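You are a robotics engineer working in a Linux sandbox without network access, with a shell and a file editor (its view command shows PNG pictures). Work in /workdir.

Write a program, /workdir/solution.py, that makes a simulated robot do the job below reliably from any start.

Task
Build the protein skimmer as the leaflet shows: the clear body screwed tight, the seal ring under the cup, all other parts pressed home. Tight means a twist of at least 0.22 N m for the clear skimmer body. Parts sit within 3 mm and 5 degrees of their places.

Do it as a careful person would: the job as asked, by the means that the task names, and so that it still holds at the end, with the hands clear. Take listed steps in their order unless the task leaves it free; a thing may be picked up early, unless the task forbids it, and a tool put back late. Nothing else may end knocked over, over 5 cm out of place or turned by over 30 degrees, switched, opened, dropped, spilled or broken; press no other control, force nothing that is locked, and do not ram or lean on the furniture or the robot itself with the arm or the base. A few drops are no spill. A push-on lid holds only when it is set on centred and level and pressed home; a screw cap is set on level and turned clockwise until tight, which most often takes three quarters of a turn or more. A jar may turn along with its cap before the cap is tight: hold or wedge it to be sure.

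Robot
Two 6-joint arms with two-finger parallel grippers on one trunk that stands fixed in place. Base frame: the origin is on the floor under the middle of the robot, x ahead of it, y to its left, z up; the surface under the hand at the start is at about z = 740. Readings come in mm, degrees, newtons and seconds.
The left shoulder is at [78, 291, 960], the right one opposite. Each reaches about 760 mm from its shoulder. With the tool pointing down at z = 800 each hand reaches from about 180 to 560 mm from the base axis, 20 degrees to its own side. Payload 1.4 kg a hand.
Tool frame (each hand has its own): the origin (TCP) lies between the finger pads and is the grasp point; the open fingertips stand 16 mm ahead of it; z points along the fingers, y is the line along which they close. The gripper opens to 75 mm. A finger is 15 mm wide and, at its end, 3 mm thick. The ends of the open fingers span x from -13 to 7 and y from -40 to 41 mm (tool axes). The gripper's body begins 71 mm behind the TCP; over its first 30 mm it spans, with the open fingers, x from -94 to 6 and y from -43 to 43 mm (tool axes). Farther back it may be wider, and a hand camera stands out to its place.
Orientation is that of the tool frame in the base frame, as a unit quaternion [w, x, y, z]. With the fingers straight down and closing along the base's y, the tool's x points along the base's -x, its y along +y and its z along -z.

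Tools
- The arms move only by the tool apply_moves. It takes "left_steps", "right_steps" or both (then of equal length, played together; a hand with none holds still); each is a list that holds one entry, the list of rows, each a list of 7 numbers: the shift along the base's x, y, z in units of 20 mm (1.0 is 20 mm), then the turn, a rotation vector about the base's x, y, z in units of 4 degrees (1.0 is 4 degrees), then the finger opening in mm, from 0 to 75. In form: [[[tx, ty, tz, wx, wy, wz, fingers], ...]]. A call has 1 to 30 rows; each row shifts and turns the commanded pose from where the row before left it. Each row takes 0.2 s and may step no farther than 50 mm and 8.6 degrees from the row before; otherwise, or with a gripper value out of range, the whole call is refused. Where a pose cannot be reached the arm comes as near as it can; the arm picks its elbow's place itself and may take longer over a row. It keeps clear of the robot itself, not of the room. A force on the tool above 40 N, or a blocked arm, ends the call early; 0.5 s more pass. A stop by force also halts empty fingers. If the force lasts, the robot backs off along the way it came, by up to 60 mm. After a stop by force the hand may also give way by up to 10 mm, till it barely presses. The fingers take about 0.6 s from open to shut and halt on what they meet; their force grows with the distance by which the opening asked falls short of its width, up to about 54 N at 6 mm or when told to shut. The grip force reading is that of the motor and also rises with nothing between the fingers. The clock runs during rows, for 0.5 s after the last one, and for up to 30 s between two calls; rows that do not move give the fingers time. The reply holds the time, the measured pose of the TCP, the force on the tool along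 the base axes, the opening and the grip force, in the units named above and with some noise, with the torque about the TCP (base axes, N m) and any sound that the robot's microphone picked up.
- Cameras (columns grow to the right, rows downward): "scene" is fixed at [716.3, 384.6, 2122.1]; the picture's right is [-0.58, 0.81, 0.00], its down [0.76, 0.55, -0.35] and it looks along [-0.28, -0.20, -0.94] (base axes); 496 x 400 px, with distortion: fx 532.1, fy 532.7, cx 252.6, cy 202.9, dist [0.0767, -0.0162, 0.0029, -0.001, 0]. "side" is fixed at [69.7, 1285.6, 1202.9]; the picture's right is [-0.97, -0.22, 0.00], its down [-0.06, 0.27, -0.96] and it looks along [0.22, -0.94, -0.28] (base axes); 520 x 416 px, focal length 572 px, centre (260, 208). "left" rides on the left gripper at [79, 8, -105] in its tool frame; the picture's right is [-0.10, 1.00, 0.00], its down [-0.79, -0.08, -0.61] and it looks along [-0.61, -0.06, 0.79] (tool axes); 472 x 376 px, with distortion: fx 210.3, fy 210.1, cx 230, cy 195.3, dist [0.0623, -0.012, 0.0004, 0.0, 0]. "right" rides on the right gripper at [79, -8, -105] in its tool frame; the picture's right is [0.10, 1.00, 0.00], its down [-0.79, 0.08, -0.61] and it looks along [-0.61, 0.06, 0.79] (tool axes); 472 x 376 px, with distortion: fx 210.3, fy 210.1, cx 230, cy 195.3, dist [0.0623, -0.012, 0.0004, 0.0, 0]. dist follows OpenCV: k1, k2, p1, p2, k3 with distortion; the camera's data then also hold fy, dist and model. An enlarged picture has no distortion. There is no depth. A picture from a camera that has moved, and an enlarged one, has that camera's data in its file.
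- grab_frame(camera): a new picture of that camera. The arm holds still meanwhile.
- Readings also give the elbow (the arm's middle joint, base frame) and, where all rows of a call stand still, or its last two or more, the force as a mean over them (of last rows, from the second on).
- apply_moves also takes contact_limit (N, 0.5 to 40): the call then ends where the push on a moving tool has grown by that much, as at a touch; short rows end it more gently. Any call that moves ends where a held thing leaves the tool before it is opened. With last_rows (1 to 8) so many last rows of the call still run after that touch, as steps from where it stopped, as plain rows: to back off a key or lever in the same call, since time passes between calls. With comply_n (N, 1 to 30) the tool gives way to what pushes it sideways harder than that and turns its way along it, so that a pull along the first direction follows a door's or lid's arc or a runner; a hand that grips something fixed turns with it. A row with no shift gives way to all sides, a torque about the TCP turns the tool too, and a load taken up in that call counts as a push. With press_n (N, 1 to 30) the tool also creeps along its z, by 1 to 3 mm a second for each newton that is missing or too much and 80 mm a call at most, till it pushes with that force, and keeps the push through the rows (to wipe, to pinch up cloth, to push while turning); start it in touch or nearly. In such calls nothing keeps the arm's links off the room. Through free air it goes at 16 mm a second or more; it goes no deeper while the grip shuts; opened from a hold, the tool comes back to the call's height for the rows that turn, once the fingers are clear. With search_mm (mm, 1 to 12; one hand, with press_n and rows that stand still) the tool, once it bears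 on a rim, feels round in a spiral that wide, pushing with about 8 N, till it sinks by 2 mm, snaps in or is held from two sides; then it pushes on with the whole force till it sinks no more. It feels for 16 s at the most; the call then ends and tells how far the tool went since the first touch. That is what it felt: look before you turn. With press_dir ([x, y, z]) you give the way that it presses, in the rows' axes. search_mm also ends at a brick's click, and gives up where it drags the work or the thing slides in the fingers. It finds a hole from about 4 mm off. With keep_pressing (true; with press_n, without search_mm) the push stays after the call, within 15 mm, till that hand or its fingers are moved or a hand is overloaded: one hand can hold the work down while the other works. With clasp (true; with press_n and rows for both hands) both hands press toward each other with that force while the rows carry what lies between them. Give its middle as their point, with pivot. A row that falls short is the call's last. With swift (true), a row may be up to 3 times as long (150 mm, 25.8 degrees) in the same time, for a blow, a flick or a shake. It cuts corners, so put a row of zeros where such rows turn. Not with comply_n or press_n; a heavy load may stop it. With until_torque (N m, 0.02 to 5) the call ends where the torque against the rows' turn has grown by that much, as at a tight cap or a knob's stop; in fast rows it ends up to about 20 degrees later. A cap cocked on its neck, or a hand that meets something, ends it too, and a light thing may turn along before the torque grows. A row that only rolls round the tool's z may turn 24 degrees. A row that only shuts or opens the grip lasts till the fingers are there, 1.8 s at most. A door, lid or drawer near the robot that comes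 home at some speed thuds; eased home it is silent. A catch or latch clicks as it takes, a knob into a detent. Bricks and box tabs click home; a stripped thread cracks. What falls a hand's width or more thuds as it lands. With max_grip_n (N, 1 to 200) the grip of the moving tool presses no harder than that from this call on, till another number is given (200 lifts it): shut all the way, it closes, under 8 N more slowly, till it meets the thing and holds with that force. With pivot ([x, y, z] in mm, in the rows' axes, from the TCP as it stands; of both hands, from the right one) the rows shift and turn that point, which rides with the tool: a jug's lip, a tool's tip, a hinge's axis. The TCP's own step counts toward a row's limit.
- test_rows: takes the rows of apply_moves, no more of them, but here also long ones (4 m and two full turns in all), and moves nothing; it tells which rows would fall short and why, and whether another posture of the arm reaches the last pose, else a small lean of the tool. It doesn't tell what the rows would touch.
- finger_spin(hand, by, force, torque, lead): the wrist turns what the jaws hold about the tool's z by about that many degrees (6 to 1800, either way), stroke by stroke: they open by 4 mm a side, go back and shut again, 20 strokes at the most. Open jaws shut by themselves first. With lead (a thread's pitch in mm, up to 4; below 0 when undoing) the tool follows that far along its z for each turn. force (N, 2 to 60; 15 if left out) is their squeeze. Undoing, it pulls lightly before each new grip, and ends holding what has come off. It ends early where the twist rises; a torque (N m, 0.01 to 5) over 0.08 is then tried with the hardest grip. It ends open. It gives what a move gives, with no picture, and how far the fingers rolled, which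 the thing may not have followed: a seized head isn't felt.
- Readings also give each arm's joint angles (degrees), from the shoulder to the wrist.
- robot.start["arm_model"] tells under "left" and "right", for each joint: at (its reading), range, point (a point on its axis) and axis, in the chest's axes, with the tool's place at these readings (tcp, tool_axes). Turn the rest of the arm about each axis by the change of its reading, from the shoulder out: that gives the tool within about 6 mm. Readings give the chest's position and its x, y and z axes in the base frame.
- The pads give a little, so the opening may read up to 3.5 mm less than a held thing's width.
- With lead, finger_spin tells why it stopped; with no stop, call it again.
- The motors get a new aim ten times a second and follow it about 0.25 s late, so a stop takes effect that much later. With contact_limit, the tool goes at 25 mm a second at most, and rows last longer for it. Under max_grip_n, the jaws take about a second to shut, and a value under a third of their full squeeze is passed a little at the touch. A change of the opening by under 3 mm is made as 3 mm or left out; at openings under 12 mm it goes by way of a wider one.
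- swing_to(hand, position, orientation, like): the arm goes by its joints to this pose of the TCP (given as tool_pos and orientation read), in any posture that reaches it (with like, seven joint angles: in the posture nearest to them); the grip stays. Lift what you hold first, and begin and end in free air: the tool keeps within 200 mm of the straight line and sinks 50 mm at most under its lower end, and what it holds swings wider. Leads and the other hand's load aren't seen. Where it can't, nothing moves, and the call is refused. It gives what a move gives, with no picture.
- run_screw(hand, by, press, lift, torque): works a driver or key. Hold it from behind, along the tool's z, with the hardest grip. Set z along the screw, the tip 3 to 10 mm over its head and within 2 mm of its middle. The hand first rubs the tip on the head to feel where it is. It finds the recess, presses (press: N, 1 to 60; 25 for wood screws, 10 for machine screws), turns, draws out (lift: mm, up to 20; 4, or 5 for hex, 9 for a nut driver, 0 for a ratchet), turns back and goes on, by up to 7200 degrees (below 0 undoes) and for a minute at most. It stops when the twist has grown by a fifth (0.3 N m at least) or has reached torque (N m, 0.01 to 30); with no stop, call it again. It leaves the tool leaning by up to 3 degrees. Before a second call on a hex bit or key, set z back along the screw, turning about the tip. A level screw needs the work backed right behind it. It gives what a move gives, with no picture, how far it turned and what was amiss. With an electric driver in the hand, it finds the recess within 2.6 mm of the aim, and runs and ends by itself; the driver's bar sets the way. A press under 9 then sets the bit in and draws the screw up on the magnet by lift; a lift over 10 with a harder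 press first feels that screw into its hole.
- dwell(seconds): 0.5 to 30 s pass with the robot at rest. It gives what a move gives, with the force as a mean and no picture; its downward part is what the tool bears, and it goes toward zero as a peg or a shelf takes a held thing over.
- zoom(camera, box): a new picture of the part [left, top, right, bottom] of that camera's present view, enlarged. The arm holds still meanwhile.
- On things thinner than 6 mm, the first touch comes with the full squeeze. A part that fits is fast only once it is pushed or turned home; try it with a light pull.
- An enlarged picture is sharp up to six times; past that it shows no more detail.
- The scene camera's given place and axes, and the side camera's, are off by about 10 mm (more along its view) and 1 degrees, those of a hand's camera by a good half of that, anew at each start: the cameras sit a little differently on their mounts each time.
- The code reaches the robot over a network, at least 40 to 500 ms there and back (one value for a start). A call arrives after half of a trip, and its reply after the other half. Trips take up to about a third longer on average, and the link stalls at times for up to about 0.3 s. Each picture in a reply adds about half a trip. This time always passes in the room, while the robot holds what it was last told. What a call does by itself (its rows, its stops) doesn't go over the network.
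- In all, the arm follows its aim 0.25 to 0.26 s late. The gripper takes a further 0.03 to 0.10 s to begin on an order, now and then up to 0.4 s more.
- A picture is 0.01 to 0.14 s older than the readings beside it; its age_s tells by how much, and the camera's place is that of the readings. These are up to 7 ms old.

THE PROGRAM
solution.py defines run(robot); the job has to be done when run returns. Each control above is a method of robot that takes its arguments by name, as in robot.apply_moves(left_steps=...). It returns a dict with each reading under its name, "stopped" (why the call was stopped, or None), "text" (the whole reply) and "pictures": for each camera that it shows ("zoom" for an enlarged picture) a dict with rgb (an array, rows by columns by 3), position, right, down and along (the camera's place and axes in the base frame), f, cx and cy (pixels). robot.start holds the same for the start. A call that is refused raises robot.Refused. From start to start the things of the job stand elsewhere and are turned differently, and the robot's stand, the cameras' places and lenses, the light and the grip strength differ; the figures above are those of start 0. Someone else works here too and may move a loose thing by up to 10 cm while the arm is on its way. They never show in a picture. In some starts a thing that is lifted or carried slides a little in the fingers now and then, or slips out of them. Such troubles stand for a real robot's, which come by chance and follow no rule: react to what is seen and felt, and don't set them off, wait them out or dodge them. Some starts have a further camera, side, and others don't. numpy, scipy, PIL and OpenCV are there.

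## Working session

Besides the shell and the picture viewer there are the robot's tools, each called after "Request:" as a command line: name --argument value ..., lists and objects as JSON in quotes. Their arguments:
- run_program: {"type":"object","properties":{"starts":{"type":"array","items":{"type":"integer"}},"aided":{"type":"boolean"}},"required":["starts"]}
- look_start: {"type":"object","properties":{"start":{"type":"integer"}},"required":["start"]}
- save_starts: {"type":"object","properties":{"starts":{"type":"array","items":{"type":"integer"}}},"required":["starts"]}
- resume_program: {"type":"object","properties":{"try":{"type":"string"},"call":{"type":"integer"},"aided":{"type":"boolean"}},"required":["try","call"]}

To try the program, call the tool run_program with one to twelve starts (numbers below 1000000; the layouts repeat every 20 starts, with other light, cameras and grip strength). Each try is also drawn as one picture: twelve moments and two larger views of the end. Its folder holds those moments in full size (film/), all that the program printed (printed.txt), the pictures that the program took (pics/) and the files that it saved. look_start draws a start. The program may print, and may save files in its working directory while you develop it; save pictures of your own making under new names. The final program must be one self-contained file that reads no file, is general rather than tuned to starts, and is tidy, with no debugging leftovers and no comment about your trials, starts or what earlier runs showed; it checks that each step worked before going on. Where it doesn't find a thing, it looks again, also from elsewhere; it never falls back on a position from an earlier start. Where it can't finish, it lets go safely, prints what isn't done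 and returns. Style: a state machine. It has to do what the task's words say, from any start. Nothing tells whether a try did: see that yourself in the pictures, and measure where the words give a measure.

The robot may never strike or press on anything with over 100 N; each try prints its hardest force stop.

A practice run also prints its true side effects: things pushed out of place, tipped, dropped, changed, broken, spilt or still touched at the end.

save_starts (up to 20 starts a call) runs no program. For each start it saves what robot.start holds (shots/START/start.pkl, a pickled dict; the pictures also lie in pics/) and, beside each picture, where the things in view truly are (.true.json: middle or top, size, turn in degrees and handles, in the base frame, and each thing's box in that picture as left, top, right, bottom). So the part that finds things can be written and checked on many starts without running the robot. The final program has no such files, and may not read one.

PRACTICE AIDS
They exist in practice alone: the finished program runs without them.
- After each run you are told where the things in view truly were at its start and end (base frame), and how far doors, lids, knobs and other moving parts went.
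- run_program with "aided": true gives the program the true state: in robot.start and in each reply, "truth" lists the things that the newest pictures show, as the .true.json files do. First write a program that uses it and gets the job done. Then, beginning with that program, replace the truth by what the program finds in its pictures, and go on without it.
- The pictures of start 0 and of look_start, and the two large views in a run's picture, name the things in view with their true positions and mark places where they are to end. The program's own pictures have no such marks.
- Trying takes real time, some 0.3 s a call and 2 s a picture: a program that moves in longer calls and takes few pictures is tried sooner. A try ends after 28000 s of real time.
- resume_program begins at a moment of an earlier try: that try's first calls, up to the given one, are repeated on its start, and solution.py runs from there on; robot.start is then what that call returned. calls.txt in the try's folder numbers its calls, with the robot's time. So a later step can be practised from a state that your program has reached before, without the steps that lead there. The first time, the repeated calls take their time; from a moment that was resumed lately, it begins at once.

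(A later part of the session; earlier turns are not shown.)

Request:
run_program --starts '[23,26,27,28,32,33,34,35,36,37,38,39]' --aided true

```text
start 23: the program ran to its end; ended at 923 s after 566 calls; force stops 0; side effects: none; picture: runs/037_start23/film.png
truly, at the start (base frame, mm): skimmer base middle [469.0, 130.0, 773.0], turned 9.0 degrees; black seal ring middle [522.0, -171.0, 761.0], turned -92.0 degrees; red bubble plate middle [341.0, -28.0, 750.0], turned 76.0 degrees; clear skimmer body middle [649.0, 331.0, 773.0], turned 117.0 degrees; collection cup middle [463.0, -349.0, 771.0], turned 64.0 degrees; red cup lid middle [526.0, -67.0, 753.0], turned 72.0 degrees; grey drain pipe middle [364.0, 395.0, 797.0], turned -121.0 degrees; red level knob middle [443.0, -45.0, 754.0], turned 122.0 degrees; blue air tube middle [520.0, -253.0, 800.0], turned -92.0 degrees; white air muffler middle [568.0, -374.0, 753.0], turned 130.0 degrees; skimmer parts holder middle [522.0, -201.0, 754.0], turned -92.0 degrees
truly, at the end (base frame, mm): skimmer base middle [317.0, 118.0, 773.0], turned 90.0 degrees; black seal ring middle [316.0, 118.0, 893.0], turned -25.0 degrees; red bubble plate middle [317.0, 118.0, 798.0], turned 85.0 degrees; clear skimmer body middle [317.0, 118.0, 842.0], turned 76.0 degrees; collection cup middle [317.0, 118.0, 926.0], turned 122.0 degrees; red cup lid middle [317.0, 118.0, 964.0], turned 78.0 degrees; grey drain pipe middle [316.0, 186.0, 826.0], turned -100.0 degrees; red level knob middle [316.0, 186.0, 881.0], turned 98.0 degrees; blue air tube middle [317.0, 52.0, 840.0], turned -70.0 degrees; white air muffler middle [317.0, 52.0, 897.0], turned -54.0 degrees
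[566] The skimmer is built.
wall 1142 cpu 123 calls 566

start 26: the program ran to its end; ended at 946 s after 543 calls; force stops 0; side effects: none; picture: runs/037_start26/film.png
truly, at the start (base frame, mm): skimmer base middle [345.0, 33.0, 773.0], turned 20.0 degrees; black seal ring middle [536.0, -41.0, 761.0], turned -106.0 degrees; red bubble plate middle [493.0, 236.0, 750.0], turned -112.0 degrees; clear skimmer body middle [328.0, 257.0, 773.0], turned -17.0 degrees; collection cup middle [483.0, -254.0, 771.0], turned 136.0 degrees; red cup lid middle [275.0, -295.0, 753.0], turned 154.0 degrees; grey drain pipe middle [498.0, 501.0, 797.0], turned -115.0 degrees; red level knob middle [285.0, 170.0, 754.0], turned 5.0 degrees; blue air tube middle [514.0, -119.0, 800.0], turned -106.0 degrees; white air muffler middle [280.0, -136.0, 753.0], turned -93.0 degrees; leaflet middle [721.0, 171.0, 873.0], turned -94.0 degrees; skimmer parts holder middle [528.0, -69.0, 754.0], turned -106.0 degrees
truly, at the end (base frame, mm): skimmer base middle [344.0, 33.0, 773.0], turned 20.0 degrees; black seal ring middle [344.0, 33.0, 893.0], turned -46.0 degrees; red bubble plate middle [344.0, 33.0, 798.0], turned -152.0 degrees; clear skimmer body middle [344.0, 33.0, 842.0], turned 113.0 degrees; collection cup middle [344.0, 33.0, 926.0], turned -174.0 degrees; red cup lid middle [344.0, 33.0, 964.0], turned -87.0 degrees; grey drain pipe middle [408.0, 57.0, 826.0], turned 169.0 degrees; red level knob middle [408.0, 57.0, 881.0], turned 55.0 degrees; blue air tube middle [282.0, 11.0, 840.0], turned 106.0 degrees; white air muffler middle [282.0, 11.0, 897.0], turned 101.0 degrees
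[543] The skimmer is built.
wall 1128 cpu 77 calls 543

start 27: the program ran to its end; ended at 855 s after 581 calls; force stops 0; side effects: none; picture: runs/037_start27/film.png
truly, at the start (base frame, mm): skimmer base middle [538.0, -93.0, 773.0], turned 78.0 degrees; black seal ring middle [468.0, -274.0, 761.0], turned -97.0 degrees; red bubble plate middle [358.0, 89.0, 750.0], turned -72.0 degrees; clear skimmer body middle [508.0, 171.0, 773.0], turned -61.0 degrees; collection cup middle [350.0, -509.0, 771.0], turned -16.0 degrees; red cup lid middle [332.0, -18.0, 753.0], turned 70.0 degrees; grey drain pipe middle [634.0, 226.0, 797.0], turned -99.0 degrees; red level knob middle [409.0, -109.0, 754.0], turned -94.0 degrees; blue air tube middle [458.0, -355.0, 800.0], turned -97.0 degrees; white air muffler middle [530.0, -429.0, 753.0], turned -104.0 degrees; skimmer parts holder middle [465.0, -304.0, 754.0], turned -97.0 degrees
truly, at the end (base frame, mm): skimmer base middle [326.0, -161.0, 773.0], turned 87.0 degrees; black seal ring middle [327.0, -161.0, 893.0], turned -57.0 degrees; red bubble plate middle [326.0, -161.0, 798.0], turned -38.0 degrees; clear skimmer body middle [326.0, -161.0, 842.0], turned -50.0 degrees; collection cup middle [326.0, -161.0, 926.0], turned 40.0 degrees; red cup lid middle [326.0, -161.0, 964.0], turned 51.0 degrees; grey drain pipe middle [329.0, -93.0, 826.0], turned -177.0 degrees; red level knob middle [329.0, -93.0, 881.0], turned -14.0 degrees; blue air tube middle [323.0, -227.0, 840.0], turned -154.0 degrees; white air muffler middle [323.0, -227.0, 897.0], turned -84.0 degrees
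[581] The skimmer is built.
wall 1089 cpu 108 calls 581

start 28: the program ran to its end; ended at 983 s after 597 calls; force stops 0; side effects: none; picture: runs/037_start28/film.png
truly, at the start (base frame, mm): skimmer base middle [444.0, 5.0, 773.0], turned -67.0 degrees; black seal ring middle [358.0, -266.0, 761.0], turned -56.0 degrees; red bubble plate middle [267.0, -131.0, 750.0], turned -11.0 degrees; clear skimmer body middle [606.0, 386.0, 773.0], turned -140.0 degrees; collection cup middle [580.0, -488.0, 771.0], turned 150.0 degrees; red cup lid middle [305.0, 45.0, 753.0], turned -116.0 degrees; grey drain pipe middle [521.0, 224.0, 797.0], turned -57.0 degrees; red level knob middle [454.0, 315.0, 754.0], turned 175.0 degrees; blue air tube middle [404.0, -333.0, 800.0], turned -56.0 degrees; white air muffler middle [572.0, -110.0, 753.0], turned -112.0 degrees; skimmer parts holder middle [374.0, -290.0, 754.0], turned -56.0 degrees
truly, at the end (base frame, mm): skimmer base middle [375.0, -76.0, 773.0], turned 118.0 degrees; black seal ring middle [375.0, -76.0, 893.0], turned -53.0 degrees; red bubble plate middle [375.0, -76.0, 798.0], turned -36.0 degrees; clear skimmer body middle [375.0, -76.0, 842.0], turned -78.0 degrees; collection cup middle [375.0, -76.0, 926.0], turned -152.0 degrees; red cup lid middle [375.0, -76.0, 964.0], turned -147.0 degrees; grey drain pipe middle [342.0, -16.0, 826.0], turned 105.0 degrees; red level knob middle [342.0, -16.0, 881.0], turned -122.0 degrees; blue air tube middle [406.0, -134.0, 840.0], turned -71.0 degrees; white air muffler middle [406.0, -134.0, 897.0], turned -80.0 degrees; skimmer parts holder middle [369.0, -290.0, 754.0], turned -58.0 degrees
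[597] The skimmer is built.
wall 1168 cpu 84 calls 597

start 32: the program ran to its end; ended at 1170 s after 749 calls; force stops 0; side effects: none; picture: runs/037_start32/film.png
truly, at the start (base frame, mm): skimmer base middle [568.0, 85.0, 773.0], turned 119.0 degrees; black seal ring middle [404.0, -51.0, 761.0], turned -92.0 degrees; red bubble plate middle [355.0, 128.0, 750.0], turned -14.0 degrees; clear skimmer body middle [540.0, 351.0, 773.0], turned 72.0 degrees; collection cup middle [523.0, -355.0, 771.0], turned 70.0 degrees; red cup lid middle [465.0, -215.0, 753.0], turned 98.0 degrees; grey drain pipe middle [628.0, 423.0, 797.0], turned -68.0 degrees; red level knob middle [399.0, 218.0, 754.0], turned 53.0 degrees; blue air tube middle [401.0, -133.0, 800.0], turned -92.0 degrees; white air muffler middle [628.0, -197.0, 753.0], turned 80.0 degrees; skimmer parts holder middle [403.0, -81.0, 754.0], turned -92.0 degrees
truly, at the end (base frame, mm): skimmer base middle [440.0, 95.0, 773.0], turned -104.0 degrees; black seal ring middle [440.0, 96.0, 893.0], turned -112.0 degrees; red bubble plate middle [440.0, 95.0, 798.0], turned -5.0 degrees; clear skimmer body middle [440.0, 95.0, 842.0], turned -36.0 degrees; collection cup middle [440.0, 95.0, 926.0], turned -169.0 degrees; red cup lid middle [440.0, 95.0, 964.0], turned 158.0 degrees; grey drain pipe middle [423.0, 30.0, 826.0], turned 25.0 degrees; red level knob middle [423.0, 30.0, 881.0], turned 10.0 degrees; blue air tube middle [456.0, 159.0, 840.0], turned 151.0 degrees; white air muffler middle [456.0, 159.0, 897.0], turned 102.0 degrees
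[181] grasp: the body has slipped out of the fingers
[749] The skimmer is built.
wall 1360 cpu 113 calls 749

start 33: the program ran to its end; ended at 865 s after 618 calls; force stops 0; side effects: none; picture: runs/037_start33/film.png
truly, at the start (base frame, mm): skimmer base middle [509.0, 38.0, 773.0], turned -2.0 degrees; black seal ring middle [428.0, -263.0, 761.0], turned -117.0 degrees; red bubble plate middle [616.0, 345.0, 750.0], turned 143.0 degrees; clear skimmer body middle [436.0, 186.0, 773.0], turned -79.0 degrees; collection cup middle [583.0, -396.0, 771.0], turned -105.0 degrees; red cup lid middle [492.0, -462.0, 753.0], turned -177.0 degrees; grey drain pipe middle [372.0, 357.0, 797.0], turned -79.0 degrees; red level knob middle [554.0, 147.0, 754.0], turned -78.0 degrees; blue air tube middle [391.0, -336.0, 800.0], turned -117.0 degrees; white air muffler middle [532.0, -203.0, 753.0], turned -154.0 degrees; skimmer parts holder middle [414.0, -290.0, 754.0], turned -117.0 degrees
truly, at the end (base frame, mm): skimmer base middle [329.0, 41.0, 773.0], turned 89.0 degrees; black seal ring middle [329.0, 41.0, 893.0], turned -35.0 degrees; red bubble plate middle [329.0, 41.0, 798.0], turned 99.0 degrees; clear skimmer body middle [329.0, 41.0, 842.0], turned -136.0 degrees; collection cup middle [329.0, 41.0, 926.0], turned -38.0 degrees; red cup lid middle [329.0, 41.0, 964.0], turned -108.0 degrees; grey drain pipe middle [330.0, 109.0, 826.0], turned -44.0 degrees; red level knob middle [330.0, 109.0, 881.0], turned -137.0 degrees; blue air tube middle [329.0, -25.0, 840.0], turned -134.0 degrees; white air muffler middle [329.0, -25.0, 897.0], turned -60.0 degrees
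[618] The skimmer is built.
wall 1086 cpu 80 calls 618

start 34: the program ran to its end; ended at 1027 s after 564 calls; force stops 0; side effects: none; picture: runs/037_start34/film.png
truly, at the start (base frame, mm): skimmer base middle [379.0, -73.0, 773.0], turned 118.0 degrees; black seal ring middle [490.0, -277.0, 761.0], turned -95.0 degrees; red bubble plate middle [442.0, 105.0, 750.0], turned 33.0 degrees; clear skimmer body middle [590.0, 346.0, 773.0], turned -113.0 degrees; collection cup middle [357.0, -410.0, 771.0], turned 176.0 degrees; red cup lid middle [589.0, -237.0, 753.0], turned -87.0 degrees; grey drain pipe middle [405.0, 335.0, 797.0], turned -87.0 degrees; red level knob middle [543.0, -30.0, 754.0], turned -100.0 degrees; blue air tube middle [482.0, -359.0, 800.0], turned -95.0 degrees; white air muffler middle [440.0, -473.0, 753.0], turned -160.0 degrees; skimmer parts holder middle [487.0, -307.0, 754.0], turned -95.0 degrees
truly, at the end (base frame, mm): skimmer base middle [379.0, -73.0, 773.0], turned 118.0 degrees; black seal ring middle [378.0, -72.0, 893.0], turned 41.0 degrees; red bubble plate middle [379.0, -73.0, 798.0], turned 16.0 degrees; clear skimmer body middle [379.0, -73.0, 842.0], turned -111.0 degrees; collection cup middle [379.0, -73.0, 926.0], turned -137.0 degrees; red cup lid middle [379.0, -73.0, 964.0], turned -53.0 degrees; grey drain pipe middle [347.0, -13.0, 826.0], turned -58.0 degrees; red level knob middle [347.0, -13.0, 881.0], turned 127.0 degrees; blue air tube middle [410.0, -131.0, 840.0], turned -117.0 degrees; white air muffler middle [410.0, -131.0, 897.0], turned -77.0 degrees
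[564] The skimmer is built.
wall 1168 cpu 74 calls 564

start 35: the program ran to its end; ended at 897 s after 625 calls; force stops 0; side effects: none; picture: runs/037_start35/film.png
truly, at the start (base frame, mm): skimmer base middle [399.0, -93.0, 773.0], turned -10.0 degrees; black seal ring middle [612.0, -228.0, 761.0], turned -93.0 degrees; red bubble plate middle [401.0, 124.0, 750.0], turned -67.0 degrees; clear skimmer body middle [547.0, 51.0, 773.0], turned -154.0 degrees; collection cup middle [506.0, -299.0, 771.0], turned -114.0 degrees; red cup lid middle [372.0, -397.0, 753.0], turned -113.0 degrees; grey drain pipe middle [367.0, 348.0, 797.0], turned -54.0 degrees; red level knob middle [316.0, 68.0, 754.0], turned 9.0 degrees; blue air tube middle [609.0, -310.0, 800.0], turned -93.0 degrees; white air muffler middle [484.0, -538.0, 753.0], turned 32.0 degrees
truly, at the end (base frame, mm): skimmer base middle [315.0, -78.0, 773.0], turned 90.0 degrees; black seal ring middle [316.0, -78.0, 893.0], turned -65.0 degrees; red bubble plate middle [315.0, -78.0, 798.0], turned -147.0 degrees; clear skimmer body middle [315.0, -78.0, 842.0], turned 106.0 degrees; collection cup middle [315.0, -78.0, 926.0], turned -76.0 degrees; red cup lid middle [315.0, -78.0, 964.0], turned -56.0 degrees; grey drain pipe middle [316.0, -10.0, 826.0], turned -36.0 degrees; red level knob middle [316.0, -10.0, 881.0], turned 48.0 degrees; blue air tube middle [315.0, -144.0, 840.0], turned 10.0 degrees; white air muffler middle [315.0, -144.0, 897.0], turned -50.0 degrees
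[60] grasp: the base has slipped out of the fingers
[625] The skimmer is built.
wall 1088 cpu 88 calls 625

start 36: the program ran to its end; ended at 1137 s after 593 calls; force stops 0; side effects: sk pipe is still touched; picture: runs/037_start36/film.png
truly, at the start (base frame, mm): skimmer base middle [288.0, 113.0, 773.0], turned -130.0 degrees; black seal ring middle [286.0, -313.0, 761.0], turned -63.0 degrees; red bubble plate middle [256.0, 325.0, 750.0], turned 78.0 degrees; clear skimmer body middle [457.0, -71.0, 773.0], turned -156.0 degrees; collection cup middle [340.0, -624.0, 771.0], turned -34.0 degrees; red cup lid middle [427.0, -221.0, 753.0], turned -53.0 degrees; grey drain pipe middle [431.0, 245.0, 797.0], turned -104.0 degrees; red level knob middle [474.0, 330.0, 754.0], turned 133.0 degrees; blue air tube middle [324.0, -386.0, 800.0], turned -63.0 degrees; white air muffler middle [258.0, -69.0, 753.0], turned -57.0 degrees; skimmer parts holder middle [300.0, -340.0, 754.0], turned -63.0 degrees
truly, at the end (base frame, mm): skimmer base middle [285.0, 55.0, 773.0], turned 133.0 degrees; black seal ring middle [286.0, 54.0, 893.0], turned -136.0 degrees; red bubble plate middle [285.0, 55.0, 798.0], turned -33.0 degrees; clear skimmer body middle [285.0, 55.0, 842.0], turned 41.0 degrees; collection cup middle [285.0, 55.0, 926.0], turned 67.0 degrees; red cup lid middle [285.0, 55.0, 964.0], turned -16.0 degrees; grey drain pipe middle [239.0, 105.0, 826.0], turned 109.0 degrees; red level knob middle [474.0, 330.0, 754.0], turned 133.0 degrees; blue air tube middle [325.0, -387.0, 800.0], turned -63.0 degrees; white air muffler middle [258.0, -69.0, 753.0], turned -57.0 degrees; skimmer parts holder middle [301.0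, -341.0, 754.0], turned -63.0 degrees
                 ~~~~~~~~~~~~~~~~~~~^
        hand=self.side, position=self.command[:3, 3].tolist(), orientation=quaternion.tolist()), {})
        ^^^^^^^^^^^^^^^^^^^^^^^^^^^^^^^^^^^^^^^^^^^^^^^^^^^^^^^^^^^^^^^^^^^^^^^^^^^^^^^^^^^^^^^
  File "solution.py", line 2465, in call
    reply = getattr(self._robot, name)(**kw)
           ~~~~~~~~~~~~^^
Refused: it found no way there; nothing moved

[579] recover: it found no way there; nothing moved
Traceback (most recent call last):
  File "solution.py", line 2548, in outer
    try: return inner(self, *a)
                ~~~~~^^^^^^^^^^
  File "solution.py", line 2408, in recover
    each.pin_command()
    ~~~~~~~~~~~~~~~~^^
  File "solution.py", line 1285, in pin_command
    self.follow_up(self.robot.swing_to(
                   ~~~~~~~~~~~~~~~~~~~^
  File "solution.py", line 2465, in call
    reply = getattr(self._robot, name)(**kw)
Refused: it found no way there; nothing moved

[579] recover: it found no way there; nothing moved
Traceback (most recent call last):
  File "solution.py", line 2548, in outer
    try: return inner(self, *a)
                ~~~~~^^^^^^^^^^
  File "solution.py", line 2408, in recover
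    each.pin_command()
    ~~~~~~~~~~~~~~~~^^
  File "solution.py", line 1285, in pin_command
    self.follow_up(self.robot.swing_to(
                   ~~~~~~~~~~~~~~~~~~~^
  File "solution.py", line 2465, in call
    reply = getattr(self._robot, name)(**kw)
Refused: it found no way there; nothing moved

[583] Not fitted: pipe, knob, tube, muffler
wall 1823 cpu 68 calls 583

start 37: the program ran to its end; ended at 1090 s after 675 calls; force stops 0; side effects: none; picture: runs/037_start37/film.png
truly, at the start (base frame, mm): skimmer base middle [418.0, 65.0, 773.0], turned 103.0 degrees; black seal ring middle [576.0, -203.0, 761.0], turned -119.0 degrees; red bubble plate middle [467.0, 236.0, 750.0], turned 84.0 degrees; clear skimmer body middle [301.0, 326.0, 773.0], turned -163.0 degrees; collection cup middle [383.0, -429.0, 771.0], turned -46.0 degrees; red cup lid middle [280.0, -150.0, 753.0], turned 148.0 degrees; grey drain pipe middle [467.0, 390.0, 797.0], turned -65.0 degrees; red level knob middle [259.0, 91.0, 754.0], turned 97.0 degrees; blue air tube middle [537.0, -275.0, 800.0], turned -119.0 degrees; white air muffler middle [374.0, -338.0, 753.0], turned -29.0 degrees; skimmer parts holder middle [562.0, -229.0, 754.0], turned -119.0 degrees; leaflet middle [739.0, 117.0, 873.0], turned -111.0 degrees
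truly, at the end (base frame, mm): skimmer base middle [314.0, 0.0, 773.0], turned 15.0 degrees; black seal ring middle [314.0, 1.0, 893.0], turned -45.0 degrees; red bubble plate middle [314.0, 0.0, 798.0], turned 51.0 degrees; clear skimmer body middle [314.0, 0.0, 842.0], turned 135.0 degrees; collection cup middle [314.0, 0.0, 926.0], turned 22.0 degrees; red cup lid middle [314.0, 0.0, 964.0], turned 140.0 degrees; grey drain pipe middle [380.0, 18.0, 826.0], turned -89.0 degrees; red level knob middle [380.0, 18.0, 881.0], turned 67.0 degrees; blue air tube middle [251.0, -16.0, 840.0], turned -90.0 degrees; white air muffler middle [251.0, -16.0, 897.0], turned 72.0 degrees
[61] reach: the base is not where it was
[675] The skimmer is built.
wall 1288 cpu 115 calls 675

start 38: the program ran to its end; ended at 878 s after 605 calls; force stops 0; side effects: none; picture: runs/037_start38/film.png
truly, at the start (base frame, mm): skimmer base middle [508.0, 0.0, 773.0], turned 106.0 degrees; black seal ring middle [564.0, -210.0, 761.0], turned -111.0 degrees; red bubble plate middle [360.0, 47.0, 750.0], turned 64.0 degrees; clear skimmer body middle [430.0, 285.0, 773.0], turned 142.0 degrees; collection cup middle [476.0, -379.0, 771.0], turned 21.0 degrees; red cup lid middle [370.0, -65.0, 753.0], turned -63.0 degrees; grey drain pipe middle [522.0, 216.0, 797.0], turned -91.0 degrees; red level knob middle [642.0, 338.0, 754.0], turned -123.0 degrees; blue air tube middle [534.0, -286.0, 800.0], turned -111.0 degrees; white air muffler middle [398.0, -224.0, 753.0], turned -2.0 degrees; skimmer parts holder middle [553.0, -238.0, 754.0], turned -111.0 degrees
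truly, at the end (base frame, mm): skimmer base middle [419.0, 122.0, 773.0], turned 134.0 degrees; black seal ring middle [419.0, 122.0, 893.0], turned -34.0 degrees; red bubble plate middle [419.0, 122.0, 798.0], turned 79.0 degrees; clear skimmer body middle [419.0, 122.0, 842.0], turned -111.0 degrees; collection cup middle [419.0, 122.0, 926.0], turned 39.0 degrees; red cup lid middle [419.0, 122.0, 964.0], turned -30.0 degrees; grey drain pipe middle [371.0, 171.0, 826.0], turned -91.0 degrees; red level knob middle [371.0, 171.0, 881.0], turned -149.0 degrees; blue air tube middle [465.0, 75.0, 840.0], turned 76.0 degrees; white air muffler middle [465.0, 75.0, 897.0], turned 53.0 degrees
[605] The skimmer is built.
wall 1069 cpu 83 calls 605

start 39: the program ran to its end; ended at 968 s after 612 calls; force stops 0; side effects: none; picture: runs/037_start39/film.png
truly, at the start (base frame, mm): skimmer base middle [525.0, 129.0, 773.0], turned 158.0 degrees; black seal ring middle [629.0, -82.0, 761.0], turned -115.0 degrees; red bubble plate middle [381.0, 397.0, 750.0], turned 115.0 degrees; clear skimmer body middle [669.0, 542.0, 773.0], turned 58.0 degrees; collection cup middle [425.0, -319.0, 771.0], turned -98.0 degrees; red cup lid middle [361.0, 186.0, 753.0], turned 16.0 degrees; grey drain pipe middle [484.0, 346.0, 797.0], turned -91.0 degrees; red level knob middle [708.0, 290.0, 754.0], turned -37.0 degrees; blue air tube middle [595.0, -156.0, 800.0], turned -115.0 degrees; white air muffler middle [379.0, -210.0, 753.0], turned -42.0 degrees
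truly, at the end (base frame, mm): skimmer base middle [375.0, -38.0, 773.0], turned 90.0 degrees; black seal ring middle [375.0, -38.0, 893.0], turned -63.0 degrees; red bubble plate middle [375.0, -38.0, 798.0], turned 40.0 degrees; clear skimmer body middle [375.0, -38.0, 842.0], turned 69.0 degrees; collection cup middle [375.0, -38.0, 926.0], turned -60.0 degrees; red cup lid middle [375.0, -38.0, 964.0], turned -14.0 degrees; grey drain pipe middle [375.0, 30.0, 826.0], turned -124.0 degrees; red level knob middle [375.0, 30.0, 881.0], turned -80.0 degrees; blue air tube middle [376.0, -104.0, 840.0], turned -71.0 degrees; white air muffler middle [376.0, -104.0, 897.0], turned -78.0 degrees
[612] The skimmer is built.
wall 1169 cpu 96 calls 612
```

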